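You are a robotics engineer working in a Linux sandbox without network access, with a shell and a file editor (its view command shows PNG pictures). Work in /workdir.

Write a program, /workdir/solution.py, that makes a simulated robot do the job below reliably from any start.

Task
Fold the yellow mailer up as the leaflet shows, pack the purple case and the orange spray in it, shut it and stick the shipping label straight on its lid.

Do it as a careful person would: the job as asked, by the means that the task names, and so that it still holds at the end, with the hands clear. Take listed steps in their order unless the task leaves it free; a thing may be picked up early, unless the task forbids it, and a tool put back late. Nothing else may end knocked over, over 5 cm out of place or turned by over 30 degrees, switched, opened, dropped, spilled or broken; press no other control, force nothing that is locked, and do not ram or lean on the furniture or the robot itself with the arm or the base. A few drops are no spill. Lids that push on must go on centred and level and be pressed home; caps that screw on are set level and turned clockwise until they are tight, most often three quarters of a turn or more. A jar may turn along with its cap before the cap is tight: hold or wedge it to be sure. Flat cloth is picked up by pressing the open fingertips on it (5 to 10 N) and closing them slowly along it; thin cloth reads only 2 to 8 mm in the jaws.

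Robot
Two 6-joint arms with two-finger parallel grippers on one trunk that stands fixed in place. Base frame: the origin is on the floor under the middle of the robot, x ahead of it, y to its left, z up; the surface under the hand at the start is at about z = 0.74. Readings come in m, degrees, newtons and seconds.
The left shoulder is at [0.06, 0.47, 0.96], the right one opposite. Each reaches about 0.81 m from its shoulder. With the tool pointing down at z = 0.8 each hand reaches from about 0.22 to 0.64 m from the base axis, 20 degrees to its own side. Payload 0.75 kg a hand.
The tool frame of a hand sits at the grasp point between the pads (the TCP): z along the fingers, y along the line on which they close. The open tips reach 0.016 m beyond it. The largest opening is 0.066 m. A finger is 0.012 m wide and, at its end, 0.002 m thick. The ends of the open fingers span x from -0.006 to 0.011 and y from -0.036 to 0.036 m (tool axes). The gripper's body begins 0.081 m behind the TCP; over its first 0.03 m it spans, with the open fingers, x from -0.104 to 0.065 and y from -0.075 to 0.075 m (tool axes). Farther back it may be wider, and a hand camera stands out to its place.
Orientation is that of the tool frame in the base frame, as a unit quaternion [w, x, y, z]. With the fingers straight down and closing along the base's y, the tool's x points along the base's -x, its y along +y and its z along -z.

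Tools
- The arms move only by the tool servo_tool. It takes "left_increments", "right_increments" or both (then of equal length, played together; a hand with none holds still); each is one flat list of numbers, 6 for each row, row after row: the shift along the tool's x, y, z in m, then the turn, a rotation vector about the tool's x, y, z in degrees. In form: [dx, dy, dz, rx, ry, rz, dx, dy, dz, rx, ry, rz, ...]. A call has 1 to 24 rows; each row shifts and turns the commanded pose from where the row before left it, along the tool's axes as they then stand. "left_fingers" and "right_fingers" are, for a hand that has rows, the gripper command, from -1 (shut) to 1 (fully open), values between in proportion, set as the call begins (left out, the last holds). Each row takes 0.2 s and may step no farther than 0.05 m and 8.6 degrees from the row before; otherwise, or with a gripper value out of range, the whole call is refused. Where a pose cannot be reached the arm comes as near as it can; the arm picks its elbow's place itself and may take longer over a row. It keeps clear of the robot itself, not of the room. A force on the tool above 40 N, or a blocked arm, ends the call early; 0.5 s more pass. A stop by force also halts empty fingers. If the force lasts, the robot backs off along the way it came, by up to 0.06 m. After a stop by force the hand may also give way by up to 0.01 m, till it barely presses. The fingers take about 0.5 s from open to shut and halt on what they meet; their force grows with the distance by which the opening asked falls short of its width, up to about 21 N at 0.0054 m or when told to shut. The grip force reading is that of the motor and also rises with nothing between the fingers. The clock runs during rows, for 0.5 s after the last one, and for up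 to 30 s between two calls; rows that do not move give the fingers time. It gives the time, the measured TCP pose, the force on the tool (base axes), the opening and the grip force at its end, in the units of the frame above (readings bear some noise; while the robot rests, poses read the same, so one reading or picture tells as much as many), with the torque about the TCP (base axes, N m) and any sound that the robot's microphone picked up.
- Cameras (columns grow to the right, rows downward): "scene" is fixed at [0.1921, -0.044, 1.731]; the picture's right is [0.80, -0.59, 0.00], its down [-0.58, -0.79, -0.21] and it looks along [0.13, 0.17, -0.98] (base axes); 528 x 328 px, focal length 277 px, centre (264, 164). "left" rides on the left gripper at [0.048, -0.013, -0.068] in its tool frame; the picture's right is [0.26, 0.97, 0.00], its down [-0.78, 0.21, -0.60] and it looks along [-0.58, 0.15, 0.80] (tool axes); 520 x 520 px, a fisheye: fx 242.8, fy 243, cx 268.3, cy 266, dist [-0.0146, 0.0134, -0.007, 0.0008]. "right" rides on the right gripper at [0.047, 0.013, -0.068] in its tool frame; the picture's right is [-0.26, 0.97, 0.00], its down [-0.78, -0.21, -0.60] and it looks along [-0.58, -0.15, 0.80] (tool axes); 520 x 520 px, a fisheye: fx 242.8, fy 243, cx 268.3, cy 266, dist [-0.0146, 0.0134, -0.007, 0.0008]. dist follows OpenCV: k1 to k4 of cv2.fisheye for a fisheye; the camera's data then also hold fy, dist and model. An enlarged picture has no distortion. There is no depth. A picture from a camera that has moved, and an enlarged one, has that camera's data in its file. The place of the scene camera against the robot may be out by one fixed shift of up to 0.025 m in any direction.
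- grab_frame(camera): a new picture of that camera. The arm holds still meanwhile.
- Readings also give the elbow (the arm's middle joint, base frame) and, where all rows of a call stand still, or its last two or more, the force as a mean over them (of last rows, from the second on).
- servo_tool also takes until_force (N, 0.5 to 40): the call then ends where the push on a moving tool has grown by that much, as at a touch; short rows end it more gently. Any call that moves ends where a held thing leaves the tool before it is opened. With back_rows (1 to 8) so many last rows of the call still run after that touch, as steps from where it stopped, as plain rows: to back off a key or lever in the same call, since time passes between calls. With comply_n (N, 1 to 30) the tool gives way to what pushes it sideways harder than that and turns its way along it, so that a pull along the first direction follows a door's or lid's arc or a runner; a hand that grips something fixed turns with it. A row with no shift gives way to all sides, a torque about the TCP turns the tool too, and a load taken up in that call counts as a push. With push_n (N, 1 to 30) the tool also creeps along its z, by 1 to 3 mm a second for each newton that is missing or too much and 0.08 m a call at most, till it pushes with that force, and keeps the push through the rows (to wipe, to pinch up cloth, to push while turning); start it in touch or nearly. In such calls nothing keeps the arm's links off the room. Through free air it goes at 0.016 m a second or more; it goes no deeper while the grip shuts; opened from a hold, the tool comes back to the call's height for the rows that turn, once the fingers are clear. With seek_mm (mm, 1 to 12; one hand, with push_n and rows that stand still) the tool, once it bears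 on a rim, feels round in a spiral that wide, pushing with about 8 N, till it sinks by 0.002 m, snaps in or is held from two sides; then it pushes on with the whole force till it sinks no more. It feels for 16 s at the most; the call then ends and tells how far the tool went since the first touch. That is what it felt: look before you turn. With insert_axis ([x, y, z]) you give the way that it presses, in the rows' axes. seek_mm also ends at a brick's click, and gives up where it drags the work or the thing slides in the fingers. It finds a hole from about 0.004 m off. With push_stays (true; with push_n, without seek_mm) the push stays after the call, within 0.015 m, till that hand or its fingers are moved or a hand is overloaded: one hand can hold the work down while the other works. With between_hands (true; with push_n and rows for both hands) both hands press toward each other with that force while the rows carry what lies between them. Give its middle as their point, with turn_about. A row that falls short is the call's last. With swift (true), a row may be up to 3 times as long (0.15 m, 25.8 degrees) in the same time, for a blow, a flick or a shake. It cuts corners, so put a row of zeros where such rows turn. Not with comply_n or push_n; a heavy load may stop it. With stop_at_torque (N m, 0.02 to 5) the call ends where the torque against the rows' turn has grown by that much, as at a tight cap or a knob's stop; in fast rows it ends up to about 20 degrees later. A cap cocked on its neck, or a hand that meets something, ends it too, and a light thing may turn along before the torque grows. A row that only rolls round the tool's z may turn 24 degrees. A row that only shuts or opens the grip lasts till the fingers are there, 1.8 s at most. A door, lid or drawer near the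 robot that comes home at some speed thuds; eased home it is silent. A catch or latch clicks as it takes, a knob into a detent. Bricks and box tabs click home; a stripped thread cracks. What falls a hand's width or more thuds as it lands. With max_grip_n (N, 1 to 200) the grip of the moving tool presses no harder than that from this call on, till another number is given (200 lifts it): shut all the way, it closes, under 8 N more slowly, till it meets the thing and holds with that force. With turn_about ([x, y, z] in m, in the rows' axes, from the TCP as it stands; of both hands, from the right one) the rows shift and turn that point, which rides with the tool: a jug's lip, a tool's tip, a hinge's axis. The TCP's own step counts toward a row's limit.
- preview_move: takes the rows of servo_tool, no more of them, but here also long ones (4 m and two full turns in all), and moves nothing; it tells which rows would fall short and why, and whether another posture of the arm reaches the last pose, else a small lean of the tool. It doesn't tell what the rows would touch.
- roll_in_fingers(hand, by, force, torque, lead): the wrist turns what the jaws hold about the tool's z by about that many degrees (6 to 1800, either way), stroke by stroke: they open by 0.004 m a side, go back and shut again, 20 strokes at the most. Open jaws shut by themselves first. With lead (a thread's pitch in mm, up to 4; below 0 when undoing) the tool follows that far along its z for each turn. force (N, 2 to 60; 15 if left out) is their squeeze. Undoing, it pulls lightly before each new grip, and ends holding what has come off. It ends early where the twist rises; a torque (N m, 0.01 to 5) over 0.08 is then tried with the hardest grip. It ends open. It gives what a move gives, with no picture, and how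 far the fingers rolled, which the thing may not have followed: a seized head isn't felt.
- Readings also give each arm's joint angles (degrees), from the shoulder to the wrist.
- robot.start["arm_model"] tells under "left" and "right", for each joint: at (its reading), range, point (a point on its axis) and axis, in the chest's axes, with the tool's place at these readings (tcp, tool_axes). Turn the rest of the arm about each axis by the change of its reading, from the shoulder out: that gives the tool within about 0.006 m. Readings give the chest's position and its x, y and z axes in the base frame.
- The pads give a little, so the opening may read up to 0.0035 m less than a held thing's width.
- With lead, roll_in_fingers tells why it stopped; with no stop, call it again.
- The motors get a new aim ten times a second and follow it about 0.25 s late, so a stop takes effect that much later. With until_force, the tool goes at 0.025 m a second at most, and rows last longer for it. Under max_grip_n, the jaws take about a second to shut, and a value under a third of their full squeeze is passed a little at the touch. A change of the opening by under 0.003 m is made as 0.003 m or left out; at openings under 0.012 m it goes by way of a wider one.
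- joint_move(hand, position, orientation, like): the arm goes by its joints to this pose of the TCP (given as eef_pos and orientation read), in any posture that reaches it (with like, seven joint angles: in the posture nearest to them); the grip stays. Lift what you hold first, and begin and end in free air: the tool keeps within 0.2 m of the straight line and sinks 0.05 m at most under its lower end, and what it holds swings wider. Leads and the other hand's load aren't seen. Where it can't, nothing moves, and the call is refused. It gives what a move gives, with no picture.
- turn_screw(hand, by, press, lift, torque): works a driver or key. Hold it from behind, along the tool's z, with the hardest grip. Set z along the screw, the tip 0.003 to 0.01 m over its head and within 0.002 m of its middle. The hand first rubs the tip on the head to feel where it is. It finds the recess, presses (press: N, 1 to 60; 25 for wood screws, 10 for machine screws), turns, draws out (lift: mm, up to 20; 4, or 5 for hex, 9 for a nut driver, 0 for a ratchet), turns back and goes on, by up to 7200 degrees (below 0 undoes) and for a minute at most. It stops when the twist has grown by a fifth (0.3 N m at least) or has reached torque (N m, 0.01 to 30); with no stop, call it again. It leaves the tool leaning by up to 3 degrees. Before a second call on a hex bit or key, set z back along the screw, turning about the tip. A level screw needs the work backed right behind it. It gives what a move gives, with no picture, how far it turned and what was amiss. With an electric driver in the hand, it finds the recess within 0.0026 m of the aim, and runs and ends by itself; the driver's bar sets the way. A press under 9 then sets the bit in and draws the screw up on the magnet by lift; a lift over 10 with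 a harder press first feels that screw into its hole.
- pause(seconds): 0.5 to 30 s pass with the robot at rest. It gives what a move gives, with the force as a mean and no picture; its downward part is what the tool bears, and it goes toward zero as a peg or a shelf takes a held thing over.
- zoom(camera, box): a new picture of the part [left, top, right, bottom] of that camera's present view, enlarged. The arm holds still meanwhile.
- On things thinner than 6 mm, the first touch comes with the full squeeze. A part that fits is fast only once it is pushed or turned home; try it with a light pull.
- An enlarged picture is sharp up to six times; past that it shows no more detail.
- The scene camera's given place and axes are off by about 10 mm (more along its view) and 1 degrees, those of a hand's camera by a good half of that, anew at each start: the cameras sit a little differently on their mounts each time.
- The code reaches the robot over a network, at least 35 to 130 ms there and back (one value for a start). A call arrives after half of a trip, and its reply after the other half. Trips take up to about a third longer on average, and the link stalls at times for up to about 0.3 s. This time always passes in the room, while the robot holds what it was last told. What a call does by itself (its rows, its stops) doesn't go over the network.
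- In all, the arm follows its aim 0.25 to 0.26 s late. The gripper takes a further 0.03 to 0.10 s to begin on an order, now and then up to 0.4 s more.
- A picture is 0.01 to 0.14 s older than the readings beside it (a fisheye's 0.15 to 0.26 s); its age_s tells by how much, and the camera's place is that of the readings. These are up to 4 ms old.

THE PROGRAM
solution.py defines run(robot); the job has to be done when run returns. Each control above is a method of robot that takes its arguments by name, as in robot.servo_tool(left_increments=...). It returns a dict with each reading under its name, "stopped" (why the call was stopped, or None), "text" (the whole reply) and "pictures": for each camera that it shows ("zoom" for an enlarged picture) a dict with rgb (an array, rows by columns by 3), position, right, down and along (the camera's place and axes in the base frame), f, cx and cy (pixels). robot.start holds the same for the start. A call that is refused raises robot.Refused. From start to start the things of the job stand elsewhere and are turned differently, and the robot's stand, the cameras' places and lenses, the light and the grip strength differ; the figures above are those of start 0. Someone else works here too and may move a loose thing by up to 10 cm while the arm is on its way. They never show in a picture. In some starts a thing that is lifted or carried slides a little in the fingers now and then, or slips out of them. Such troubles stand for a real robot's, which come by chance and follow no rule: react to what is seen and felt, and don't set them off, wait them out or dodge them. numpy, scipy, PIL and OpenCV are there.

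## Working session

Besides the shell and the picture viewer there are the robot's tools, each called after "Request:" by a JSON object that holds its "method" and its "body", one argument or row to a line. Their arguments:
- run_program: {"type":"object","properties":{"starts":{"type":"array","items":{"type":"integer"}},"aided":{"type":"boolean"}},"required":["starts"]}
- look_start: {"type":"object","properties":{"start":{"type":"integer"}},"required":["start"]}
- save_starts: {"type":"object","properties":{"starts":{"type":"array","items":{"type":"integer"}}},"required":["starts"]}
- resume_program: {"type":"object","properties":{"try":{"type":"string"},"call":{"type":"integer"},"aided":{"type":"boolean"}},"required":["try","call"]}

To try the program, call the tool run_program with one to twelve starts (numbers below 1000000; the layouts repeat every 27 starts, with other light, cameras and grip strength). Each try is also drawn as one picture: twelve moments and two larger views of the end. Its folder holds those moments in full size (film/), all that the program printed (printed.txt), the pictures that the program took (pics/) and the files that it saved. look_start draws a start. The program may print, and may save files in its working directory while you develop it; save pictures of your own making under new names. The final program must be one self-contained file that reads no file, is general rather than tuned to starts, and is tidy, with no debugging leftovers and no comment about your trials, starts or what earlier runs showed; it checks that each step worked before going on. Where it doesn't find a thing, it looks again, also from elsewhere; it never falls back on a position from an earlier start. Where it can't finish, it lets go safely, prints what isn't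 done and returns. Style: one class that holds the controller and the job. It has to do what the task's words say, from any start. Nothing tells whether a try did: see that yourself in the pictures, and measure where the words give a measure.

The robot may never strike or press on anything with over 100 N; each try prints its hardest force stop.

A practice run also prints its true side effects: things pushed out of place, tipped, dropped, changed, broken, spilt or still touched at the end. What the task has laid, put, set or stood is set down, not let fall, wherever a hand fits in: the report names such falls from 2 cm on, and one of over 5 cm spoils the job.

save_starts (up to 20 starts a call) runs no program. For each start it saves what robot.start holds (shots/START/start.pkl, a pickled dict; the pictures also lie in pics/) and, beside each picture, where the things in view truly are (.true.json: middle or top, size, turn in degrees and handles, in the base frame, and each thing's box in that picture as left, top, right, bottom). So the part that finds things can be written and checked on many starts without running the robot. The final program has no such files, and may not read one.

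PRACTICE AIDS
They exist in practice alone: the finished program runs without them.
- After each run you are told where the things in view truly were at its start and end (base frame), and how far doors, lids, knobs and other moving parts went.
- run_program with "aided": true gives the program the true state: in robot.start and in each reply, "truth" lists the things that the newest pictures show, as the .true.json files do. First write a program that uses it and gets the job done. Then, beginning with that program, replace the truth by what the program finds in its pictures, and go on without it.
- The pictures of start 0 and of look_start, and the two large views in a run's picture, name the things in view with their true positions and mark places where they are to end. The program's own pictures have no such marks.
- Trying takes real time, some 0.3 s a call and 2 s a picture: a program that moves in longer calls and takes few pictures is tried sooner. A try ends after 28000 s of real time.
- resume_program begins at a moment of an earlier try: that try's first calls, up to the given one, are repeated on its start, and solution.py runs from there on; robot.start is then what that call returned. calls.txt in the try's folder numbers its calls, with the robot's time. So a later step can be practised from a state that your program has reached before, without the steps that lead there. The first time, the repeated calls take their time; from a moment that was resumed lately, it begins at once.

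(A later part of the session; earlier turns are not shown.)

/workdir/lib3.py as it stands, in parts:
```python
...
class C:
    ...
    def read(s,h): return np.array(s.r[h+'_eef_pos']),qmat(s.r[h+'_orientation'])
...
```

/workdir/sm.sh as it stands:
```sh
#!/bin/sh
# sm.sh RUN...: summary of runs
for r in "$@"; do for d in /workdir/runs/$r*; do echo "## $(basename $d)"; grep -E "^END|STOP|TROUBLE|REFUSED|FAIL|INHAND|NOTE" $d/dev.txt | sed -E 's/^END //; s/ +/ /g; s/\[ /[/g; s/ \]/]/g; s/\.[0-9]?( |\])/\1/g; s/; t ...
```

Request:
{"method": "run_program", "body": {
  "starts": [6030,6031,6033,6034,6035],
  "aided": true
}}

```text
start 6030: the program ran to its end; ended at 727 s after 371 calls; force stops 0; side effects: none; picture: runs/107_start6030/film.png
truly, at the start (base frame, m): yellow mailer middle [0.3, 0.076, 0.749], turned -90.0 degrees; purple case middle [0.351, 0.37, 0.759], turned 83.0 degrees; yellow mailer inside top [0.304, 0.076, 0.751], turned -90.0 degrees; orange spray middle [0.539, 0.349, 0.765], turned -96.0 degrees; shipping label middle [0.41, -0.236, 0.823], turned -90.0 degrees; yellow mailer left inner wall middle [0.3, 0.265, 0.749], turned to -0.0 degrees (shut 90.0, open 0.0); yellow mailer right outer wall middle [0.3, -0.044, 0.749], turned to 0.0 degrees (shut 90.0, open 0.0); yellow mailer right wall top middle [0.3, -0.079, 0.749], turned to -0.0 degrees (shut 90.0, open 0.0); yellow mailer left wall top middle [0.3, 0.231, 0.749], turned to -0.0 degrees (shut 90.0, open 0.0); yellow mailer right inner wall middle [0.3, -0.113, 0.749], turned to -0.0 degrees (shut 90.0, open 0.0); yellow mailer left back ear middle [0.389, 0.187, 0.749], turned to 0.0 degrees (shut 90.0, open 0.0); yellow mailer right front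 ear middle [0.211, -0.035, 0.749], turned to -0.0 degrees (shut 90.0, open 0.0); yellow mailer right back ear middle [0.389, -0.035, 0.749], turned to 0.0 degrees (shut 90.0, open 0.0); yellow mailer left outer wall middle [0.3, 0.196, 0.749], turned to 0.0 degrees (shut 90.0, open 0.0); yellow mailer left lid wing middle [0.48, 0.177, 0.749], turned to 0.0 degrees (shut 90.0, open 0.0); yellow mailer front wall middle [0.21, 0.076, 0.749], turned to 0.0 degrees (shut 90.0, open 0.0)
truly, at the end (base frame, m): yellow mailer middle [0.395, 0.09, 0.749], turned -90.0 degrees; purple case middle [0.352, 0.37, 0.759], turned 83.0 degrees; yellow mailer inside top [0.399, 0.09, 0.751], turned -90.0 degrees; orange spray middle [0.54, 0.349, 0.765], turned -96.0 degrees; shipping label middle [0.411, -0.236, 0.823], turned -90.0 degrees; yellow mailer left lid wing middle [0.481, 0.19, 0.863], turned to -0.0 degrees (shut 90.0, open 0.0); yellow mailer right lid wing middle [0.482, -0.01, 0.863], turned to -1.4 degrees (shut 90.0, open 0.0); yellow mailer right wall top middle [0.395, 0.005, 0.813], turned to 80.5 degrees (shut 90.0, open 0.0); yellow mailer left wall top middle [0.394, 0.175, 0.813], turned to 80.8 degrees (shut 90.0, open 0.0); yellow mailer right outer wall middle [0.395, 0.001, 0.781], turned to 89.6 degrees (shut 90.0, open 0.0); yellow mailer left outer wall middle [0.394, 0.178, 0.781], turned to 89.6 degrees (shut 90.0, open 0.0); yellow mailer right inner wall middle [0.395, 0.009, 0.783], turned to 98.8 degrees (shut 90.0, open 0.0); yellow mailer left inner wall middle [0.394, 0.171, 0.783], turned to 98.5 degrees (shut 90.0, open 0.0); label feeder middle [0.454, -0.236, 0.785], turned -90.0 degrees; yellow mailer lid middle [0.481, 0.09,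 0.863], turned to -29.8 degrees (shut 90.0, open 0.0); yellow mailer tuck flap middle [0.523, 0.09, 0.937], turned to -0.3 degrees (shut 90.0, open 0.0)
truly, parts that move: yellow mailer left inner wall turns from 90 (shut) to 0 (open) degrees: -0 at the start, -0 to 110 on the way, 98.5 at the end; yellow mailer right outer wall turns from 90 (shut) to 0 (open) degrees: 0 at the start, -0.1 to 90.4 on the way, 89.6 at the end; yellow mailer right wall top turns from 90 (shut) to 0 (open) degrees: -0 at the start, -0 to 99.6 on the way, 80.5 at the end; yellow mailer left wall top turns from 90 (shut) to 0 (open) degrees: -0 at the start, -0 to 99.8 on the way, 80.8 at the end; yellow mailer right inner wall turns from 90 (shut) to 0 (open) degrees: -0 at the start, -0.1 to 109.2 on the way, 98.8 at the end; yellow mailer left back ear turns from 90 (shut) to 0 (open) degrees: 0 at the start, -23 to 139.9 on the way, 89.5 at the end; yellow mailer right front ear turns from 90 (shut) to 0 (open) degrees: -0 at the start, -66.2 to 141.6 on the way, 89.5 at the end; yellow mailer right back ear turns from 90 (shut) to 0 (open) degrees: 0 at the start, -23 to 144.7 on the way, 89.5 at the end
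Trouble in 'close left side': INJECTED push_in.
The mailer is folded, packed, shut and labelled.

start 6031: the program ran to its end; ended at 712 s after 371 calls; force stops 0; side effects: none; picture: runs/107_start6031/film.png
truly, at the start (base frame, m): yellow mailer middle [0.35, 0.126, 0.749], turned -90.0 degrees; purple case middle [0.416, 0.429, 0.759], turned 64.0 degrees; yellow mailer inside top [0.354, 0.126, 0.751], turned -90.0 degrees; orange spray middle [0.572, 0.485, 0.765], turned 80.0 degrees; shipping label middle [0.46, -0.186, 0.823], turned -90.0 degrees; yellow mailer right outer wall middle [0.35, 0.006, 0.749], turned to 0.0 degrees (shut 90.0, open 0.0); yellow mailer right wall top middle [0.35, -0.029, 0.749], turned to -0.0 degrees (shut 90.0, open 0.0); yellow mailer right inner wall middle [0.35, -0.063, 0.749], turned to -0.0 degrees (shut 90.0, open 0.0); yellow mailer right back ear middle [0.439, 0.015, 0.749], turned to 0.0 degrees (shut 90.0, open 0.0); yellow mailer right front ear middle [0.261, 0.015, 0.749], turned to -0.0 degrees (shut 90.0, open 0.0); yellow mailer back wall middle [0.441, 0.126, 0.749], turned to -0.0 degrees (shut 90.0, open 0.0); yellow mailer front wall middle [0.26, 0.126, 0.749], turned to 0.0 degrees (shut 90.0, open 0.0); packing board middle [0.442, 0.126, 0.744], turned -90.0 degrees; yellow mailer right lid wing middle [0.53, 0.026, 0.749], turned to 0.0 degrees (shut 90.0, open 0.0); yellow mailer lid middle [0.529, 0.126, 0.749], turned to 0.0 degrees (shut 90.0, open 0.0); label feeder middle [0.503, -0.186, 0.785], turned -90.0 degrees
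truly, at the end (base frame, m): yellow mailer middle [0.394, 0.088, 0.749], turned -89.0 degrees; purple case middle [0.417, 0.429, 0.759], turned 64.0 degrees; yellow mailer inside top [0.398, 0.088, 0.751], turned -89.0 degrees; orange spray middle [0.573, 0.485, 0.765], turned 80.0 degrees; shipping label middle [0.461, -0.186, 0.823], turned -90.0 degrees; yellow mailer right lid wing middle [0.483, -0.01, 0.863], turned to -1.3 degrees (shut 90.0, open 0.0); yellow mailer left lid wing middle [0.478, 0.19, 0.864], turned to -0.0 degrees (shut 90.0, open 0.0); yellow mailer right wall top middle [0.396, 0.003, 0.813], turned to 80.6 degrees (shut 90.0, open 0.0); yellow mailer left wall top middle [0.392, 0.173, 0.813], turned to 81.7 degrees (shut 90.0, open 0.0); yellow mailer right outer wall middle [0.396, 0.0, 0.781], turned to 89.6 degrees (shut 90.0, open 0.0); yellow mailer right inner wall middle [0.396, 0.007, 0.783], turned to 98.7 degrees (shut 90.0, open 0.0); yellow mailer left outer wall middle [0.392, 0.177, 0.781], turned to 89.6 degrees (shut 90.0, open 0.0); yellow mailer left inner wall middle [0.392, 0.17, 0.782], turned to 97.6 degrees (shut 90.0, open 0.0); label feeder middle [0.504, -0.186, 0.785], turned -90.0 degrees; yellow mailer lid middle [0.48, 0.09, 0.863], turned to -28.5 degrees (shut 90.0, open 0.0); yellow mailer tuck flap middle [0.521, 0.091, 0.938], turned to -0.4 degrees (shut 90.0, open 0.0)
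truly, parts that move: yellow mailer right outer wall turns from 90 (shut) to 0 (open) degrees: 0 at the start, -0.1 to 90.4 on the way, 89.6 at the end; yellow mailer right wall top turns from 90 (shut) to 0 (open) degrees: -0 at the start, -0 to 99.7 on the way, 80.6 at the end; yellow mailer right inner wall turns from 90 (shut) to 0 (open) degrees: -0 at the start, -0 to 108.3 on the way, 98.7 at the end; yellow mailer right back ear turns from 90 (shut) to 0 (open) degrees: 0 at the start, -22.8 to 143.1 on the way, 89.5 at the end; yellow mailer right front ear turns from 90 (shut) to 0 (open) degrees: -0 at the start, -64.7 to 139.5 on the way, 89.5 at the end; yellow mailer back wall turns from 90 (shut) to 0 (open) degrees: -0 at the start, -0 to 145.9 on the way, 90.2 at the end; yellow mailer front wall turns from 90 (shut) to 0 (open) degrees: 0 at the start, 0 to 158.4 on the way, 89.3 at the end; yellow mailer right lid wing turns from 90 (shut) to 0 (open) degrees: 0 at the start, -1.5 to 0 on the way, -1.3 at the end
Trouble in 'close right side': INJECTED push_in.
The mailer is folded, packed, shut and labelled.

start 6033: the program ran to its end; ended at 730 s after 378 calls; force stops 0; side effects: none; picture: runs/107_start6033/film.png
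truly, at the start (base frame, m): yellow mailer middle [0.3, 0.076, 0.749], turned -90.0 degrees; purple case middle [0.326, 0.393, 0.759], turned 115.0 degrees; yellow mailer inside top [0.304, 0.076, 0.751], turned -90.0 degrees; orange spray middle [0.539, 0.349, 0.765], turned -96.0 degrees; shipping label middle [0.41, -0.236, 0.823], turned -90.0 degrees; yellow mailer right outer wall middle [0.3, -0.044, 0.749], turned to 0.0 degrees (shut 90.0, open 0.0); yellow mailer right wall top middle [0.3, -0.079, 0.749], turned to -0.0 degrees (shut 90.0, open 0.0); yellow mailer right inner wall middle [0.3, -0.113, 0.749], turned to -0.0 degrees (shut 90.0, open 0.0); yellow mailer right front ear middle [0.211, -0.035, 0.749], turned to -0.0 degrees (shut 90.0, open 0.0); yellow mailer right back ear middle [0.389, -0.035, 0.749], turned to 0.0 degrees (shut 90.0, open 0.0); yellow mailer front wall middle [0.21, 0.076, 0.749], turned to 0.0 degrees (shut 90.0, open 0.0); yellow mailer back wall middle [0.391, 0.076, 0.749], turned to -0.0 degrees (shut 90.0, open 0.0); packing board middle [0.392, 0.076, 0.744], turned -90.0 degrees; yellow mailer right lid wing middle [0.48, -0.024, 0.749], turned to 0.0 degrees (shut 90.0, open 0.0); yellow mailer left inner wall middle [0.3, 0.265, 0.749], turned to -0.0 degrees (shut 90.0, open 0.0); yellow mailer left wall top middle [0.3, 0.231, 0.749], turned to -0.0 degrees (shut 90.0, open 0.0)
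truly, at the end (base frame, m): yellow mailer middle [0.389, 0.089, 0.749], turned -90.0 degrees; purple case middle [0.327, 0.393, 0.759], turned 115.0 degrees; yellow mailer inside top [0.393, 0.089, 0.751], turned -90.0 degrees; orange spray middle [0.54, 0.348, 0.765], turned -96.0 degrees; shipping label middle [0.411, -0.236, 0.823], turned -90.0 degrees; yellow mailer left lid wing middle [0.476, 0.19, 0.863], turned to -0.0 degrees (shut 90.0, open 0.0); yellow mailer right lid wing middle [0.476, -0.011, 0.863], turned to -1.4 degrees (shut 90.0, open 0.0); yellow mailer left wall top middle [0.389, 0.175, 0.813], turned to 81.6 degrees (shut 90.0, open 0.0); yellow mailer right wall top middle [0.389, 0.004, 0.813], turned to 79.7 degrees (shut 90.0, open 0.0); yellow mailer left outer wall middle [0.389, 0.178, 0.781], turned to 89.6 degrees (shut 90.0, open 0.0); yellow mailer right outer wall middle [0.389, 0.001, 0.781], turned to 89.6 degrees (shut 90.0, open 0.0); yellow mailer left inner wall middle [0.389, 0.171, 0.782], turned to 97.7 degrees (shut 90.0, open 0.0); yellow mailer right inner wall middle [0.389, 0.008, 0.783], turned to 99.5 degrees (shut 90.0, open 0.0); label feeder middle [0.454, -0.236, 0.785], turned -90.0 degrees; yellow mailer lid middle [0.476, 0.089, 0.863], turned to -29.0 degrees (shut 90.0, open 0.0); yellow mailer tuck flap middle [0.517, 0.089, 0.937], turned to 0.1 degrees (shut 90.0, open 0.0)
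truly, parts that move: yellow mailer right outer wall turns from 90 (shut) to 0 (open) degrees: 0 at the start, -0.1 to 90.4 on the way, 89.6 at the end; yellow mailer right wall top turns from 90 (shut) to 0 (open) degrees: -0 at the start, -0 to 99.6 on the way, 79.7 at the end; yellow mailer right inner wall turns from 90 (shut) to 0 (open) degrees: -0 at the start, -0 to 109.2 on the way, 99.5 at the end; yellow mailer right front ear turns from 90 (shut) to 0 (open) degrees: -0 at the start, -66.7 to 144.5 on the way, 89.5 at the end; yellow mailer right back ear turns from 90 (shut) to 0 (open) degrees: 0 at the start, -24.9 to 146 on the way, 89.5 at the end; yellow mailer front wall turns from 90 (shut) to 0 (open) degrees: 0 at the start, 0 to 159 on the way, 90 at the end; yellow mailer back wall turns from 90 (shut) to 0 (open) degrees: -0 at the start, -0 to 146.7 on the way, 90.1 at the end; yellow mailer right lid wing turns from 90 (shut) to 0 (open) degrees: 0 at the start, -4 to 0 on the way, -1.4 at the end
Trouble in 'close right side': INJECTED pinch_side.
The mailer is folded, packed, shut and labelled.

start 6034: the program ran to its end; ended at 768 s after 414 calls; force stops 0; side effects: none; picture: runs/107_start6034/film.png
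truly, at the start (base frame, m): yellow mailer middle [0.25, 0.076, 0.749], turned -90.0 degrees; purple case middle [0.445, 0.456, 0.759], turned -8.0 degrees; yellow mailer inside top [0.254, 0.076, 0.751], turned -90.0 degrees; orange spray middle [0.489, 0.348, 0.765], turned -96.0 degrees; shipping label middle [0.36, -0.236, 0.823], turned -90.0 degrees; yellow mailer right back ear middle [0.339, -0.035, 0.749], turned to 0.0 degrees (shut 90.0, open 0.0); yellow mailer right lid wing middle [0.43, -0.024, 0.749], turned to 0.0 degrees (shut 90.0, open 0.0); yellow mailer right outer wall middle [0.25, -0.044, 0.749], turned to -0.0 degrees (shut 90.0, open 0.0); yellow mailer back wall middle [0.341, 0.076, 0.749], turned to -0.0 degrees (shut 90.0, open 0.0); yellow mailer right wall top middle [0.25, -0.079, 0.749], turned to 0.0 degrees (shut 90.0, open 0.0); packing board middle [0.342, 0.076, 0.744], turned -90.0 degrees; yellow mailer right inner wall middle [0.25, -0.113, 0.749], turned to 0.0 degrees (shut 90.0, open 0.0); yellow mailer lid middle [0.429, 0.076, 0.749], turned to 0.0 degrees (shut 90.0, open 0.0); label feeder middle [0.403, -0.236, 0.785], turned -90.0 degrees; yellow mailer right front ear middle [0.161, -0.035, 0.749], turned to -0.0 degrees (shut 90.0, open 0.0); yellow mailer tuck flap middle [0.515, 0.076, 0.749], turned to 0.0 degrees (shut 90.0, open 0.0)
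truly, at the end (base frame, m): yellow mailer middle [0.4, 0.085, 0.749], turned -89.0 degrees; purple case middle [0.446, 0.456, 0.759], turned -9.0 degrees; yellow mailer inside top [0.404, 0.085, 0.751], turned -89.0 degrees; orange spray middle [0.49, 0.349, 0.765], turned -96.0 degrees; shipping label middle [0.361, -0.236, 0.823], turned -90.0 degrees; yellow mailer right lid wing middle [0.488, -0.014, 0.863], turned to -1.3 degrees (shut 90.0, open 0.0); yellow mailer left lid wing middle [0.485, 0.186, 0.864], turned to -0.0 degrees (shut 90.0, open 0.0); yellow mailer right wall top middle [0.401, 0.0, 0.813], turned to 80.4 degrees (shut 90.0, open 0.0); yellow mailer left wall top middle [0.398, 0.17, 0.813], turned to 80.6 degrees (shut 90.0, open 0.0); yellow mailer right outer wall middle [0.401, -0.004, 0.781], turned to 89.6 degrees (shut 90.0, open 0.0); yellow mailer right inner wall middle [0.401, 0.003, 0.783], turned to 98.9 degrees (shut 90.0, open 0.0); label feeder middle [0.404, -0.236, 0.785], turned -90.0 degrees; yellow mailer left outer wall middle [0.398, 0.173, 0.781], turned to 89.6 degrees (shut 90.0, open 0.0); yellow mailer left inner wall middle [0.399, 0.166, 0.783], turned to 98.7 degrees (shut 90.0, open 0.0); yellow mailer lid middle [0.486, 0.086, 0.863], turned to -28.5 degrees (shut 90.0, open 0.0); yellow mailer tuck flap middle [0.526, 0.087, 0.938], turned to 0.0 degrees (shut 90.0, open 0.0)
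truly, parts that move: yellow mailer right back ear turns from 90 (shut) to 0 (open) degrees: 0 at the start, -22 to 145.9 on the way, 89.5 at the end; yellow mailer right lid wing turns from 90 (shut) to 0 (open) degrees: 0 at the start, -2.6 to 1.4 on the way, -1.3 at the end; yellow mailer right outer wall turns from 90 (shut) to 0 (open) degrees: -0 at the start, -0.1 to 90.4 on the way, 89.6 at the end; yellow mailer back wall turns from 90 (shut) to 0 (open) degrees: -0 at the start, -0 to 145.7 on the way, 90.2 at the end; yellow mailer right wall top turns from 90 (shut) to 0 (open) degrees: 0 at the start, 0 to 99.5 on the way, 80.4 at the end; yellow mailer right inner wall turns from 90 (shut) to 0 (open) degrees: 0 at the start, 0 to 108.5 on the way, 98.9 at the end; yellow mailer lid turns from 90 (shut) to 0 (open) degrees: 0 at the start, -54.1 to 12 on the way, -28.5 at the end; yellow mailer right front ear turns from 90 (shut) to 0 (open) degrees: -0 at the start, -67.3 to 145.3 on the way, 89.5 at the end
Trouble in 'close left side': INJECTED rock_side.
The mailer is folded, packed, shut and labelled.

start 6035: the program ran to its end; ended at 795 s after 405 calls; force stops 0; side effects: none; picture: runs/107_start6035/film.png
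truly, at the start (base frame, m): yellow mailer middle [0.3, 0.076, 0.749], turned -90.0 degrees; purple case middle [0.374, 0.408, 0.759], turned 171.0 degrees; yellow mailer inside top [0.304, 0.076, 0.751], turned -90.0 degrees; orange spray middle [0.539, 0.349, 0.765], turned -96.0 degrees; shipping label middle [0.41, -0.236, 0.823], turned -90.0 degrees; yellow mailer right outer wall middle [0.3, -0.044, 0.749], turned to 0.0 degrees (shut 90.0, open 0.0); yellow mailer left inner wall middle [0.3, 0.265, 0.749], turned to -0.0 degrees (shut 90.0, open 0.0); yellow mailer right wall top middle [0.3, -0.079, 0.749], turned to -0.0 degrees (shut 90.0, open 0.0); yellow mailer right front ear middle [0.211, -0.035, 0.749], turned to -0.0 degrees (shut 90.0, open 0.0); yellow mailer right inner wall middle [0.3, -0.113, 0.749], turned to -0.0 degrees (shut 90.0, open 0.0); yellow mailer right back ear middle [0.389, -0.035, 0.749], turned to 0.0 degrees (shut 90.0, open 0.0); yellow mailer left wall top middle [0.3, 0.231, 0.749], turned to -0.0 degrees (shut 90.0, open 0.0); yellow mailer front wall middle [0.21, 0.076, 0.749], turned to 0.0 degrees (shut 90.0, open 0.0); yellow mailer back wall middle [0.391, 0.076, 0.749], turned to -0.0 degrees (shut 90.0, open 0.0); yellow mailer left back ear middle [0.389, 0.187, 0.749], turned to 0.0 degrees (shut 90.0, open 0.0); packing board middle [0.392, 0.076, 0.744], turned -90.0 degrees
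truly, at the end (base frame, m): yellow mailer middle [0.39, 0.088, 0.749], turned -90.0 degrees; purple case middle [0.375, 0.408, 0.759], turned 171.0 degrees; yellow mailer inside top [0.394, 0.088, 0.751], turned -90.0 degrees; orange spray middle [0.54, 0.349, 0.765], turned -96.0 degrees; shipping label middle [0.411, -0.236, 0.823], turned -90.0 degrees; yellow mailer left lid wing middle [0.476, 0.188, 0.863], turned to -0.0 degrees (shut 90.0, open 0.0); yellow mailer right lid wing middle [0.478, -0.012, 0.863], turned to -1.3 degrees (shut 90.0, open 0.0); yellow mailer right wall top middle [0.39, 0.003, 0.813], turned to 79.6 degrees (shut 90.0, open 0.0); yellow mailer left wall top middle [0.389, 0.173, 0.813], turned to 81.4 degrees (shut 90.0, open 0.0); yellow mailer right outer wall middle [0.39, -0.001, 0.781], turned to 89.6 degrees (shut 90.0, open 0.0); yellow mailer left outer wall middle [0.389, 0.176, 0.781], turned to 89.6 degrees (shut 90.0, open 0.0); yellow mailer right inner wall middle [0.39, 0.006, 0.783], turned to 99.6 degrees (shut 90.0, open 0.0); yellow mailer left inner wall middle [0.389, 0.169, 0.783], turned to 97.8 degrees (shut 90.0, open 0.0); label feeder middle [0.454, -0.236, 0.785], turned -90.0 degrees; yellow mailer lid middle [0.476, 0.088, 0.863], turned to -29.2 degrees (shut 90.0, open 0.0); yellow mailer tuck flap middle [0.518, 0.088, 0.937], turned to 0.3 degrees (shut 90.0, open 0.0)
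truly, parts that move: yellow mailer right outer wall turns from 90 (shut) to 0 (open) degrees: 0 at the start, -0.1 to 90.4 on the way, 89.6 at the end; yellow mailer left inner wall turns from 90 (shut) to 0 (open) degrees: -0 at the start, -0 to 110.5 on the way, 97.8 at the end; yellow mailer right wall top turns from 90 (shut) to 0 (open) degrees: -0 at the start, -0 to 99.7 on the way, 79.6 at the end; yellow mailer right front ear turns from 90 (shut) to 0 (open) degrees: -0 at the start, -67.4 to 142.9 on the way, 89.5 at the end; yellow mailer right inner wall turns from 90 (shut) to 0 (open) degrees: -0 at the start, -0.1 to 110.9 on the way, 99.6 at the end; yellow mailer right back ear turns from 90 (shut) to 0 (open) degrees: 0 at the start, -24.8 to 144.1 on the way, 89.5 at the end; yellow mailer left wall top turns from 90 (shut) to 0 (open) degrees: -0 at the start, -0 to 99.5 on the way, 81.4 at the end; yellow mailer front wall turns from 90 (shut) to 0 (open) degrees: 0 at the start, 0 to 159.3 on the way, 89.1 at the end
Trouble in 'close left side': INJECTED push_in.
Trouble in 'close right side': INJECTED rock_side.
The mailer is folded, packed, shut and labelled.
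```

```bash
cd /workdir; sh sm.sh 107 | sed -E 's/calibrate.*crease_left_side/.../'
```

```text
## 107_start6030
... 232 t477 [397 71 -2] Rfe=-11 Lo=24;TROUBLE 256 INJECTED push_in;close_left_side 256 t516 [400 75 -3] Li=21 Lt=100 Lbe=90 Rbe=1 Lo=90 Lfe=90;269 close_left_side l[1 197 193] e[1 0 1]f F[12 -3 -1] op63 NOTE FEEDER[1 0 0] M[11 9 -1];304 NOTE rocks 2;close_left_side 307 t610 [412 81 -4] Li=101 Lt=79 B=91;fold_right_ears 326 t658 [411 81 -3] Rfe=84 Rbe=86;359 NOTE rocks 2;close_right_side 362 t714 [395 91 0] Ro=90 Rt=80 Ri=99 Rfe=90 Rbe=90;set_tray 371 t726 [395 90 0];

## 107_start6031
... 233 t473 [397 125 -5] Rfe=-10 Lo=24;274 NOTE rocks 6;close_left_side 277 t541 [398 126 -4] Rbe=-1 B=91 Li=100 Lfe=90 Lt=80 Lo=90 Lbe=90;fold_right_ears 296 t588 [395 127 -4] Rbe=85 Rfe=82;TROUBLE 317 INJECTED push_in;close_right_side 317 t618 [385 91 0] Ro=90 Rt=100 Ri=19 Rbe=90 Rfe=90 lid=-30;346 STOP stopped in row 1 (right hand): the held thing left the tool;346 REFUSED joint_move joint_move was refused: it found no way there; nothing moved;357 NOTE rocks 2;close_right_side 360 t700 [386 89 0] Rt=81 Ri=99;set_tray 370 t712 [394 88 1];

## 107_start6033
... 232 t479 [388 72 -4] Rfe=-11 Lo=23;260 STOP stopped in row 1 (left hand): the held thing left the tool;274 NOTE rocks 4;close_left_side 277 t545 [389 72 -4] Rbe=0 B=91 Li=100 Lt=80 Lo=90 Lfe=90 Lbe=90;fold_right_ears 296 t592 [388 73 -4] Rfe=86 Rbe=86;320 STOP stopped in row 1 (right hand): the held thing left the tool;TROUBLE 325 INJECTED pinch_side;close_right_side 325 t633 [389 91 0] Ro=90 Rt=99 Ri=53 Rfe=90 Rbe=90;366 NOTE rocks 2;close_right_side 369 t718 [391 94 0] Rt=80 Ri=100;374 set_tray l[3 196 192] e[2 0 0]f F[13 -3 0] op28 NOTE FEEDER[1 0 0] M[1 1 0];set_tray 378 t729 [389 89 0];

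## 107_start6034
... 248 t498 [392 86 -3] Rfe=-11 Lo=24;276 STOP stopped in row 1 (left hand): the held thing left the tool;TROUBLE 286 INJECTED rock_side;close_left_side 286 t551 [397 84 -2] Rbe=3 B=91 Lbe=90 Lo=89 Li=98 Lt=74 Lfe=90;307 close_left_side r[1 -197 193] e[1 0 1]f F[12 10 1] op65 NOTE FEEDER[1 0 0] M[10 9 -3];341 NOTE rocks 2;close_left_side 344 t644 [408 94 -7] Rbe=0 F=91 Li=100 Lt=80;fold_right_ears 363 t691 [407 96 -7] Rbe=86 Rfe=86;387 STOP stopped in row 1 (right hand): the held thing left the tool;387 REFUSED joint_move joint_move was refused: it found no way there; nothing moved;400 NOTE rocks 4;close_right_side 403 t756 [393 89 0] Rbe=90 Ro=90 Rt=80 Ri=99 Rfe=90;set_tray 413 t767 [400 85 1];

## 107_start6035
... 232 t474 [388 75 -3] Rfe=-11 Lo=24;TROUBLE 251 INJECTED push_in;close_left_side 251 t506 [390 80 -4] Li=12 Rbe=1 Lt=86 Lbe=89 Lo=87 Lfe=89;264 close_left_side l[0 196 191] e[0 -1 0]f F[12 -6 0] op64 NOTE FEEDER[1 0 0] M[7 5 -2];303 NOTE rocks 6;close_left_side 306 t610 [397 82 -5] Li=101 Lt=80 B=91;fold_right_ears 325 t661 [397 82 -6] Rfe=84 Rbe=85;349 STOP stopped in row 1 (right hand): the held thing left the tool;TROUBLE 359 INJECTED rock_side;close_right_side 359 t709 [389 91 1] Ro=90 Rt=70 Rfe=90 Ri=108 Rbe=90;393 NOTE rocks 2;close_right_side 396 t783 [390 92 1] Rt=80 Ri=100;set_tray 405 t794 [390 88 0];
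```

```bash
cd /workdir; cat src/[0-9]_*.py > solution.py && cp -r src src_108 && awk 'length>120' solution.py | wc -l && python3 -m pyflakes solution.py 2>&1 | head; python3 -c "import ast;ast.parse(open('solution.py').read())"
```

```text
0
python3.13: No module named pyflakes
```

Request:
{"method": "run_program", "body": {
  "starts": [5409,5410,5411,5412,5413,5414,5415,5416,5417,5418,5419,5420]
}}

```text
start 5409: the program ran to its end; ended at 995 s after 524 calls; force stops 0; side effects: none; picture: runs/108_start5409/film.png
truly, at the start (base frame, m): yellow mailer middle [0.3, 0.076, 0.749], turned -90.0 degrees; purple case middle [0.351, 0.37, 0.759], turned 83.0 degrees; yellow mailer inside top [0.304, 0.076, 0.751], turned -90.0 degrees; orange spray middle [0.539, 0.349, 0.765], turned -96.0 degrees; shipping label middle [0.41, -0.236, 0.823], turned -90.0 degrees; yellow mailer right outer wall middle [0.3, -0.044, 0.749], turned to 0.0 degrees (shut 90.0, open 0.0); yellow mailer right wall top middle [0.3, -0.079, 0.749], turned to -0.0 degrees (shut 90.0, open 0.0); yellow mailer right inner wall middle [0.3, -0.113, 0.749], turned to -0.0 degrees (shut 90.0, open 0.0); yellow mailer right front ear middle [0.211, -0.035, 0.749], turned to -0.0 degrees (shut 90.0, open 0.0); yellow mailer right back ear middle [0.389, -0.035, 0.749], turned to 0.0 degrees (shut 90.0, open 0.0); yellow mailer front wall middle [0.21, 0.076, 0.749], turned to 0.0 degrees (shut 90.0, open 0.0); yellow mailer left inner wall middle [0.3, 0.265, 0.749], turned to -0.0 degrees (shut 90.0, open 0.0); yellow mailer left wall top middle [0.3, 0.231, 0.749], turned to -0.0 degrees (shut 90.0, open 0.0); yellow mailer back wall middle [0.391, 0.076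, 0.749], turned to -0.0 degrees (shut 90.0, open 0.0); packing board middle [0.392, 0.076, 0.744], turned -90.0 degrees; yellow mailer left outer wall middle [0.3, 0.196, 0.749], turned to 0.0 degrees (shut 90.0, open 0.0)
truly, at the end (base frame, m): yellow mailer inside top [0.404, 0.086, 0.751], turned -89.0 degrees; shipping label middle [0.402, 0.064, 0.812], turned -88.0 degrees; yellow mailer right wall top middle [0.401, 0.001, 0.813], turned to 81.5 degrees (shut 90.0, open 0.0); yellow mailer left wall top middle [0.398, 0.172, 0.813], turned to 89.0 degrees (shut 90.0, open 0.0); yellow mailer right outer wall middle [0.401, -0.002, 0.781], turned to 89.6 degrees (shut 90.0, open 0.0); yellow mailer right lid wing middle [0.402, 0.012, 0.787], turned to 96.0 degrees (shut 90.0, open 0.0); yellow mailer right inner wall middle [0.401, 0.005, 0.783], turned to 97.8 degrees (shut 90.0, open 0.0); yellow mailer left outer wall middle [0.398, 0.175, 0.781], turned to 89.6 degrees (shut 90.0, open 0.0); yellow mailer left lid wing middle [0.399, 0.161, 0.787], turned to 95.0 degrees (shut 90.0, open 0.0); yellow mailer left inner wall middle [0.398, 0.168, 0.782], turned to 90.3 degrees (shut 90.0, open 0.0); yellow mailer lid middle [0.4, 0.086, 0.81], turned to 91.5 degrees (shut 90.0, open 0.0); yellow mailer front wall middle [0.341, 0.085, 0.781], turned to 89.6 degrees (shut 90.0, open 0.0); yellow mailer tuck flap middle [0.344, 0.085, 0.78], turned to 88.1 degrees (shut 90.0, open 0.0); packing board middle [0.393, 0.076, 0.744], turned -90.0 degrees; yellow mailer back wall middle [0.458, 0.087, 0.781], turned to 90.8 degrees (shut 90.0, open 0.0); label feeder middle [0.454, -0.236, 0.785], turned -90.0 degrees
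truly, parts that move: yellow mailer right outer wall turns from 90 (shut) to 0 (open) degrees: 0 at the start, -0.1 to 90.5 on the way, 89.6 at the end; yellow mailer right wall top turns from 90 (shut) to 0 (open) degrees: -0 at the start, -0 to 99.1 on the way, 81.5 at the end; yellow mailer right inner wall turns from 90 (shut) to 0 (open) degrees: -0 at the start, -0 to 108.4 on the way, 97.8 at the end; yellow mailer right front ear turns from 90 (shut) to 0 (open) degrees: -0 at the start, -66.9 to 142.9 on the way, 89.5 at the end; yellow mailer right back ear turns from 90 (shut) to 0 (open) degrees: 0 at the start, -22.1 to 143 on the way, 89.5 at the end; yellow mailer front wall turns from 90 (shut) to 0 (open) degrees: 0 at the start, 0 to 159.1 on the way, 89.6 at the end; yellow mailer left inner wall turns from 90 (shut) to 0 (open) degrees: -0 at the start, -0 to 110.7 on the way, 90.3 at the end; yellow mailer left wall top turns from 90 (shut) to 0 (open) degrees: -0 at the start, -0 to 99.7 on the way, 89 at the end
The mailer is folded, packed, shut and labelled.

start 5410: the program ran to its end; ended at 1022 s after 527 calls; force stops 0; side effects: none; picture: runs/108_start5410/film.png
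truly, at the start (base frame, m): yellow mailer middle [0.35, 0.126, 0.749], turned -90.0 degrees; purple case middle [0.416, 0.429, 0.759], turned 64.0 degrees; yellow mailer inside top [0.354, 0.126, 0.751], turned -90.0 degrees; orange spray middle [0.572, 0.485, 0.765], turned 80.0 degrees; shipping label middle [0.46, -0.186, 0.823], turned -90.0 degrees; yellow mailer right wall top middle [0.35, -0.029, 0.749], turned to -0.0 degrees (shut 90.0, open 0.0); yellow mailer right outer wall middle [0.35, 0.006, 0.749], turned to 0.0 degrees (shut 90.0, open 0.0); yellow mailer right inner wall middle [0.35, -0.063, 0.749], turned to -0.0 degrees (shut 90.0, open 0.0); yellow mailer right back ear middle [0.439, 0.015, 0.749], turned to 0.0 degrees (shut 90.0, open 0.0); yellow mailer right front ear middle [0.261, 0.015, 0.749], turned to -0.0 degrees (shut 90.0, open 0.0); yellow mailer back wall middle [0.441, 0.126, 0.749], turned to -0.0 degrees (shut 90.0, open 0.0); yellow mailer front wall middle [0.26, 0.126, 0.749], turned to 0.0 degrees (shut 90.0, open 0.0); packing board middle [0.442, 0.126, 0.744], turned -90.0 degrees; yellow mailer right lid wing middle [0.53, 0.026, 0.749], turned to 0.0 degrees (shut 90.0, open 0.0); label feeder middle [0.503, -0.186, 0.785], turned -90.0 degrees; yellow mailer left inner wall middle [0.35, 0.315, 0.749], turned to -0.0 degrees (shut 90.0, open 0.0)
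truly, at the end (base frame, m): yellow mailer inside top [0.395, 0.093, 0.751], turned -89.0 degrees; shipping label middle [0.392, 0.073, 0.812], turned -89.0 degrees; yellow mailer right wall top middle [0.393, 0.008, 0.813], turned to 80.0 degrees (shut 90.0, open 0.0); yellow mailer left wall top middle [0.389, 0.179, 0.813], turned to 90.1 degrees (shut 90.0, open 0.0); yellow mailer right lid wing middle [0.393, 0.019, 0.787], turned to 95.7 degrees (shut 90.0, open 0.0); yellow mailer right outer wall middle [0.393, 0.005, 0.781], turned to 89.6 degrees (shut 90.0, open 0.0); yellow mailer right inner wall middle [0.393, 0.012, 0.783], turned to 99.2 degrees (shut 90.0, open 0.0); yellow mailer left outer wall middle [0.389, 0.182, 0.781], turned to 89.6 degrees (shut 90.0, open 0.0); yellow mailer left lid wing middle [0.391, 0.168, 0.787], turned to 94.9 degrees (shut 90.0, open 0.0); yellow mailer left inner wall middle [0.389, 0.175, 0.781], turned to 89.3 degrees (shut 90.0, open 0.0); yellow mailer lid middle [0.392, 0.093, 0.81], turned to 91.5 degrees (shut 90.0, open 0.0); yellow mailer front wall middle [0.332, 0.092, 0.781], turned to 89.6 degrees (shut 90.0, open 0.0); yellow mailer tuck flap middle [0.335, 0.092, 0.78], turned to 88.1 degrees (shut 90.0, open 0.0); yellow mailer back wall middle [0.45, 0.095, 0.781], turned to 90.8 degrees (shut 90.0, open 0.0); packing board middle [0.443, 0.126, 0.744], turned -90.0 degrees; label feeder middle [0.504, -0.186, 0.785], turned -90.0 degrees
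truly, parts that move: yellow mailer right wall top turns from 90 (shut) to 0 (open) degrees: -0 at the start, -0 to 99.7 on the way, 80 at the end; yellow mailer right outer wall turns from 90 (shut) to 0 (open) degrees: 0 at the start, -0.1 to 90.5 on the way, 89.6 at the end; yellow mailer right inner wall turns from 90 (shut) to 0 (open) degrees: -0 at the start, -0 to 110.4 on the way, 99.2 at the end; yellow mailer right back ear turns from 90 (shut) to 0 (open) degrees: 0 at the start, -24.4 to 141.9 on the way, 89.5 at the end; yellow mailer right front ear turns from 90 (shut) to 0 (open) degrees: -0 at the start, -63.4 to 139.6 on the way, 89.5 at the end; yellow mailer back wall turns from 90 (shut) to 0 (open) degrees: -0 at the start, -0 to 146.5 on the way, 90.8 at the end; yellow mailer front wall turns from 90 (shut) to 0 (open) degrees: 0 at the start, 0 to 158 on the way, 89.6 at the end; yellow mailer right lid wing turns from 90 (shut) to 0 (open) degrees: 0 at the start, -2.3 to 161.3 on the way, 95.7 at the end
The mailer is folded, packed, shut and labelled.

start 5411: the program ran to its end; ended at 991 s after 528 calls; force stops 0; side effects: none; picture: runs/108_start5411/film.png
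truly, at the start (base frame, m): yellow mailer middle [0.3, 0.126, 0.749], turned -90.0 degrees; purple case middle [0.316, 0.395, 0.759], turned -76.0 degrees; yellow mailer inside top [0.304, 0.126, 0.751], turned -90.0 degrees; orange spray middle [0.539, 0.398, 0.765], turned -96.0 degrees; shipping label middle [0.41, -0.186, 0.823], turned -90.0 degrees; yellow mailer right back ear middle [0.389, 0.015, 0.749], turned to 0.0 degrees (shut 90.0, open 0.0); yellow mailer right wall top middle [0.3, -0.029, 0.749], turned to -0.0 degrees (shut 90.0, open 0.0); yellow mailer right outer wall middle [0.3, 0.006, 0.749], turned to 0.0 degrees (shut 90.0, open 0.0); yellow mailer right inner wall middle [0.3, -0.063, 0.749], turned to -0.0 degrees (shut 90.0, open 0.0); yellow mailer right lid wing middle [0.48, 0.026, 0.749], turned to 0.0 degrees (shut 90.0, open 0.0); yellow mailer right front ear middle [0.211, 0.015, 0.749], turned to -0.0 degrees (shut 90.0, open 0.0); yellow mailer back wall middle [0.391, 0.126, 0.749], turned to -0.0 degrees (shut 90.0, open 0.0); packing board middle [0.392, 0.126, 0.744], turned -90.0 degrees; label feeder middle [0.453, -0.186, 0.785], turned -90.0 degrees; yellow mailer lid middle [0.479, 0.126, 0.749], turned to 0.0 degrees (shut 90.0, open 0.0); yellow mailer left inner wall middle [0.3, 0.315, 0.749], turned to -0.0 degrees (shut 90.0, open 0.0)
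truly, at the end (base frame, m): yellow mailer inside top [0.407, 0.083, 0.751], turned -89.0 degrees; shipping label middle [0.404, 0.062, 0.812], turned -89.0 degrees; yellow mailer right wall top middle [0.405, -0.003, 0.812], turned to 90.5 degrees (shut 90.0, open 0.0); yellow mailer left wall top middle [0.401, 0.168, 0.813], turned to 82.9 degrees (shut 90.0, open 0.0); yellow mailer right lid wing middle [0.406, 0.007, 0.787], turned to 93.0 degrees (shut 90.0, open 0.0); yellow mailer right outer wall middle [0.405, -0.006, 0.781], turned to 89.6 degrees (shut 90.0, open 0.0); yellow mailer right inner wall middle [0.405, 0.001, 0.781], turned to 88.8 degrees (shut 90.0, open 0.0); yellow mailer left outer wall middle [0.401, 0.171, 0.781], turned to 89.6 degrees (shut 90.0, open 0.0); yellow mailer left lid wing middle [0.402, 0.158, 0.787], turned to 93.0 degrees (shut 90.0, open 0.0); yellow mailer left inner wall middle [0.401, 0.164, 0.782], turned to 96.4 degrees (shut 90.0, open 0.0); yellow mailer left front ear middle [0.368, 0.167, 0.78], turned to 89.5 degrees (shut 90.0, open 0.0); yellow mailer lid middle [0.404, 0.083, 0.81], turned to 91.5 degrees (shut 90.0, open 0.0); yellow mailer front wall middle [0.344, 0.081, 0.781], turned to 89.6 degrees (shut 90.0, open 0.0); yellow mailer tuck flap middle [0.347, 0.081, 0.78], turned to 88.1 degrees (shut 90.0, open 0.0); label feeder middle [0.454, -0.186, 0.785], turned -90.0 degrees; packing board middle [0.394, 0.126, 0.744], turned -90.0 degrees
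truly, parts that move: yellow mailer right back ear turns from 90 (shut) to 0 (open) degrees: 0 at the start, -24.1 to 143.9 on the way, 89.5 at the end; yellow mailer right wall top turns from 90 (shut) to 0 (open) degrees: -0 at the start, -0 to 99.7 on the way, 90.5 at the end; yellow mailer right outer wall turns from 90 (shut) to 0 (open) degrees: 0 at the start, -0.1 to 90.5 on the way, 89.6 at the end; yellow mailer right inner wall turns from 90 (shut) to 0 (open) degrees: -0 at the start, -0 to 109 on the way, 88.8 at the end; yellow mailer right lid wing turns from 90 (shut) to 0 (open) degrees: 0 at the start, -3.3 to 159.6 on the way, 93 at the end; yellow mailer right front ear turns from 90 (shut) to 0 (open) degrees: -0 at the start, -70.7 to 144.7 on the way, 89.5 at the end; yellow mailer back wall turns from 90 (shut) to 0 (open) degrees: -0 at the start, -0 to 146.4 on the way, 90.8 at the end; yellow mailer lid turns from 90 (shut) to 0 (open) degrees: 0 at the start, -55.6 to 91.5 on the way, 91.5 at the end
The mailer is folded, packed, shut and labelled.

start 5412: the program ran to its end; ended at 988 s after 525 calls; force stops 0; side effects: none; picture: runs/108_start5412/film.png
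truly, at the start (base frame, m): yellow mailer middle [0.3, 0.076, 0.749], turned -90.0 degrees; purple case middle [0.326, 0.393, 0.759], turned 115.0 degrees; yellow mailer inside top [0.304, 0.076, 0.751], turned -90.0 degrees; orange spray middle [0.539, 0.349, 0.765], turned -96.0 degrees; shipping label middle [0.41, -0.236, 0.823], turned -90.0 degrees; yellow mailer right outer wall middle [0.3, -0.044, 0.749], turned to 0.0 degrees (shut 90.0, open 0.0); yellow mailer right wall top middle [0.3, -0.079, 0.749], turned to -0.0 degrees (shut 90.0, open 0.0); yellow mailer right front ear middle [0.211, -0.035, 0.749], turned to -0.0 degrees (shut 90.0, open 0.0); yellow mailer left inner wall middle [0.3, 0.265, 0.749], turned to -0.0 degrees (shut 90.0, open 0.0); yellow mailer right inner wall middle [0.3, -0.113, 0.749], turned to -0.0 degrees (shut 90.0, open 0.0); yellow mailer right back ear middle [0.389, -0.035, 0.749], turned to 0.0 degrees (shut 90.0, open 0.0); yellow mailer left wall top middle [0.3, 0.231, 0.749], turned to -0.0 degrees (shut 90.0, open 0.0); yellow mailer front wall middle [0.21, 0.076, 0.749], turned to 0.0 degrees (shut 90.0, open 0.0); yellow mailer back wall middle [0.391, 0.076, 0.749], turned to -0.0 degrees (shut 90.0, open 0.0); packing board middle [0.392, 0.076, 0.744], turned -90.0 degrees; yellow mailer left outer wall middle [0.3, 0.196, 0.749], turned to 0.0 degrees (shut 90.0, open 0.0)
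truly, at the end (base frame, m): yellow mailer inside top [0.394, 0.088, 0.751], turned -89.0 degrees; shipping label middle [0.39, 0.067, 0.812], turned -88.0 degrees; yellow mailer right wall top middle [0.392, 0.003, 0.813], turned to 86.9 degrees (shut 90.0, open 0.0); yellow mailer left wall top middle [0.388, 0.173, 0.813], turned to 89.5 degrees (shut 90.0, open 0.0); yellow mailer right outer wall middle [0.392, 0.0, 0.781], turned to 89.6 degrees (shut 90.0, open 0.0); yellow mailer right lid wing middle [0.393, 0.013, 0.787], turned to 95.1 degrees (shut 90.0, open 0.0); yellow mailer right inner wall middle [0.392, 0.007, 0.782], turned to 92.4 degrees (shut 90.0, open 0.0); yellow mailer left outer wall middle [0.388, 0.177, 0.781], turned to 89.6 degrees (shut 90.0, open 0.0); yellow mailer left lid wing middle [0.389, 0.163, 0.787], turned to 94.8 degrees (shut 90.0, open 0.0); yellow mailer left inner wall middle [0.388, 0.17, 0.782], turned to 89.9 degrees (shut 90.0, open 0.0); yellow mailer lid middle [0.391, 0.088, 0.81], turned to 91.5 degrees (shut 90.0, open 0.0); yellow mailer front wall middle [0.331, 0.087, 0.781], turned to 89.6 degrees (shut 90.0, open 0.0); yellow mailer tuck flap middle [0.334, 0.087, 0.78], turned to 88.1 degrees (shut 90.0, open 0.0); packing board middle [0.393, 0.076, 0.744], turned -90.0 degrees; yellow mailer back wall middle [0.449, 0.09, 0.781], turned to 90.8 degrees (shut 90.0, open 0.0); label feeder middle [0.454, -0.236, 0.785], turned -90.0 degrees
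truly, parts that move: yellow mailer right outer wall turns from 90 (shut) to 0 (open) degrees: 0 at the start, -0.1 to 90.5 on the way, 89.6 at the end; yellow mailer right wall top turns from 90 (shut) to 0 (open) degrees: -0 at the start, -0 to 99.6 on the way, 86.9 at the end; yellow mailer right front ear turns from 90 (shut) to 0 (open) degrees: -0 at the start, -62.9 to 145.2 on the way, 89.5 at the end; yellow mailer left inner wall turns from 90 (shut) to 0 (open) degrees: -0 at the start, -0 to 111.3 on the way, 89.9 at the end; yellow mailer right inner wall turns from 90 (shut) to 0 (open) degrees: -0 at the start, -0 to 110.6 on the way, 92.4 at the end; yellow mailer right back ear turns from 90 (shut) to 0 (open) degrees: 0 at the start, -24.7 to 144.9 on the way, 89.5 at the end; yellow mailer left wall top turns from 90 (shut) to 0 (open) degrees: -0 at the start, -0 to 99.8 on the way, 89.5 at the end; yellow mailer front wall turns from 90 (shut) to 0 (open) degrees: 0 at the start, 0 to 157.8 on the way, 89.6 at the end
The mailer is folded, packed, shut and labelled.

start 5413: the program ran to its end; ended at 998 s after 538 calls; force stops 0; side effects: none; picture: runs/108_start5413/film.png
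truly, at the start (base frame, m): yellow mailer middle [0.25, 0.076, 0.749], turned -90.0 degrees; purple case middle [0.445, 0.456, 0.759], turned -8.0 degrees; yellow mailer inside top [0.254, 0.076, 0.751], turned -90.0 degrees; orange spray middle [0.489, 0.349, 0.765], turned -96.0 degrees; shipping label middle [0.36, -0.236, 0.823], turned -90.0 degrees; yellow mailer right back ear middle [0.339, -0.035, 0.749], turned to 0.0 degrees (shut 90.0, open 0.0); yellow mailer back wall middle [0.341, 0.076, 0.749], turned to -0.0 degrees (shut 90.0, open 0.0); yellow mailer right lid wing middle [0.43, -0.024, 0.749], turned to 0.0 degrees (shut 90.0, open 0.0); packing board middle [0.342, 0.076, 0.744], turned -90.0 degrees; yellow mailer lid middle [0.429, 0.076, 0.749], turned to 0.0 degrees (shut 90.0, open 0.0); yellow mailer right outer wall middle [0.25, -0.044, 0.749], turned to -0.0 degrees (shut 90.0, open 0.0); yellow mailer right wall top middle [0.25, -0.079, 0.749], turned to 0.0 degrees (shut 90.0, open 0.0); yellow mailer right inner wall middle [0.25, -0.113, 0.749], turned to 0.0 degrees (shut 90.0, open 0.0); yellow mailer tuck flap middle [0.515, 0.076, 0.749], turned to 0.0 degrees (shut 90.0, open 0.0); yellow mailer left back ear middle [0.339, 0.187, 0.749], turned to 0.0 degrees (shut 90.0, open 0.0); yellow mailer left lid wing middle [0.43, 0.177, 0.749], turned to 0.0 degrees (shut 90.0, open 0.0)
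truly, at the end (base frame, m): yellow mailer middle [0.39, 0.096, 0.749], turned -90.0 degrees; yellow mailer inside top [0.394, 0.096, 0.751], turned -90.0 degrees; shipping label middle [0.392, 0.078, 0.812], turned -90.0 degrees; yellow mailer right wall top middle [0.391, 0.011, 0.813], turned to 83.3 degrees (shut 90.0, open 0.0); yellow mailer left wall top middle [0.39, 0.182, 0.812], turned to 93.9 degrees (shut 90.0, open 0.0); yellow mailer right lid wing middle [0.392, 0.02, 0.787], turned to 92.2 degrees (shut 90.0, open 0.0); yellow mailer right outer wall middle [0.391, 0.008, 0.781], turned to 89.6 degrees (shut 90.0, open 0.0); yellow mailer right inner wall middle [0.391, 0.015, 0.782], turned to 96.0 degrees (shut 90.0, open 0.0); yellow mailer left outer wall middle [0.39, 0.185, 0.781], turned to 89.6 degrees (shut 90.0, open 0.0); yellow mailer left lid wing middle [0.391, 0.171, 0.787], turned to 95.3 degrees (shut 90.0, open 0.0); yellow mailer left inner wall middle [0.39, 0.178, 0.781], turned to 85.4 degrees (shut 90.0, open 0.0); yellow mailer lid middle [0.391, 0.096, 0.81], turned to 91.5 degrees (shut 90.0, open 0.0); yellow mailer front wall middle [0.331, 0.096, 0.781], turned to 89.4 degrees (shut 90.0, open 0.0); yellow mailer tuck flap middle [0.334, 0.096, 0.78], turned to 88.1 degrees (shut 90.0, open 0.0); packing board middle [0.343, 0.076, 0.744], turned -90.0 degrees; yellow mailer back wall middle [0.449, 0.097, 0.781], turned to 90.8 degrees (shut 90.0, open 0.0)
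truly, parts that move: yellow mailer right back ear turns from 90 (shut) to 0 (open) degrees: 0 at the start, -24.4 to 143 on the way, 89.5 at the end; yellow mailer back wall turns from 90 (shut) to 0 (open) degrees: -0 at the start, -0 to 146.5 on the way, 90.8 at the end; yellow mailer right lid wing turns from 90 (shut) to 0 (open) degrees: 0 at the start, -1.5 to 155.2 on the way, 92.2 at the end; yellow mailer lid turns from 90 (shut) to 0 (open) degrees: 0 at the start, -54.3 to 91.5 on the way, 91.5 at the end; yellow mailer right outer wall turns from 90 (shut) to 0 (open) degrees: -0 at the start, -0.1 to 90.5 on the way, 89.6 at the end; yellow mailer right wall top turns from 90 (shut) to 0 (open) degrees: 0 at the start, 0 to 99.7 on the way, 83.3 at the end; yellow mailer right inner wall turns from 90 (shut) to 0 (open) degrees: 0 at the start, 0 to 109.9 on the way, 96 at the end; yellow mailer tuck flap turns from 90 (shut) to 0 (open) degrees: 0 at the start, -4.1 to 112.5 on the way, 88.1 at the end
The mailer is folded, packed, shut and labelled.

start 5414: the program ran to its end; ended at 1028 s after 528 calls; force stops 0; side effects: none; picture: runs/108_start5414/film.png
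truly, at the start (base frame, m): yellow mailer middle [0.3, 0.076, 0.749], turned -90.0 degrees; purple case middle [0.374, 0.408, 0.759], turned 171.0 degrees; yellow mailer inside top [0.304, 0.076, 0.751], turned -90.0 degrees; orange spray middle [0.539, 0.348, 0.765], turned -96.0 degrees; shipping label middle [0.41, -0.236, 0.823], turned -90.0 degrees; yellow mailer right back ear middle [0.389, -0.035, 0.749], turned to 0.0 degrees (shut 90.0, open 0.0); yellow mailer right outer wall middle [0.3, -0.044, 0.749], turned to 0.0 degrees (shut 90.0, open 0.0); yellow mailer back wall middle [0.391, 0.076, 0.749], turned to -0.0 degrees (shut 90.0, open 0.0); yellow mailer right wall top middle [0.3, -0.079, 0.749], turned to -0.0 degrees (shut 90.0, open 0.0); packing board middle [0.392, 0.076, 0.744], turned -90.0 degrees; yellow mailer right inner wall middle [0.3, -0.113, 0.749], turned to -0.0 degrees (shut 90.0, open 0.0); yellow mailer right lid wing middle [0.48, -0.024, 0.749], turned to 0.0 degrees (shut 90.0, open 0.0); yellow mailer right front ear middle [0.211, -0.035, 0.749], turned to -0.0 degrees (shut 90.0, open 0.0); yellow mailer lid middle [0.479, 0.076, 0.749], turned to 0.0 degrees (shut 90.0, open 0.0); yellow mailer front wall middle [0.21, 0.076, 0.749], turned to 0.0 degrees (shut 90.0, open 0.0); yellow mailer left inner wall middle [0.3, 0.265, 0.749], turned to -0.0 degrees (shut 90.0, open 0.0)
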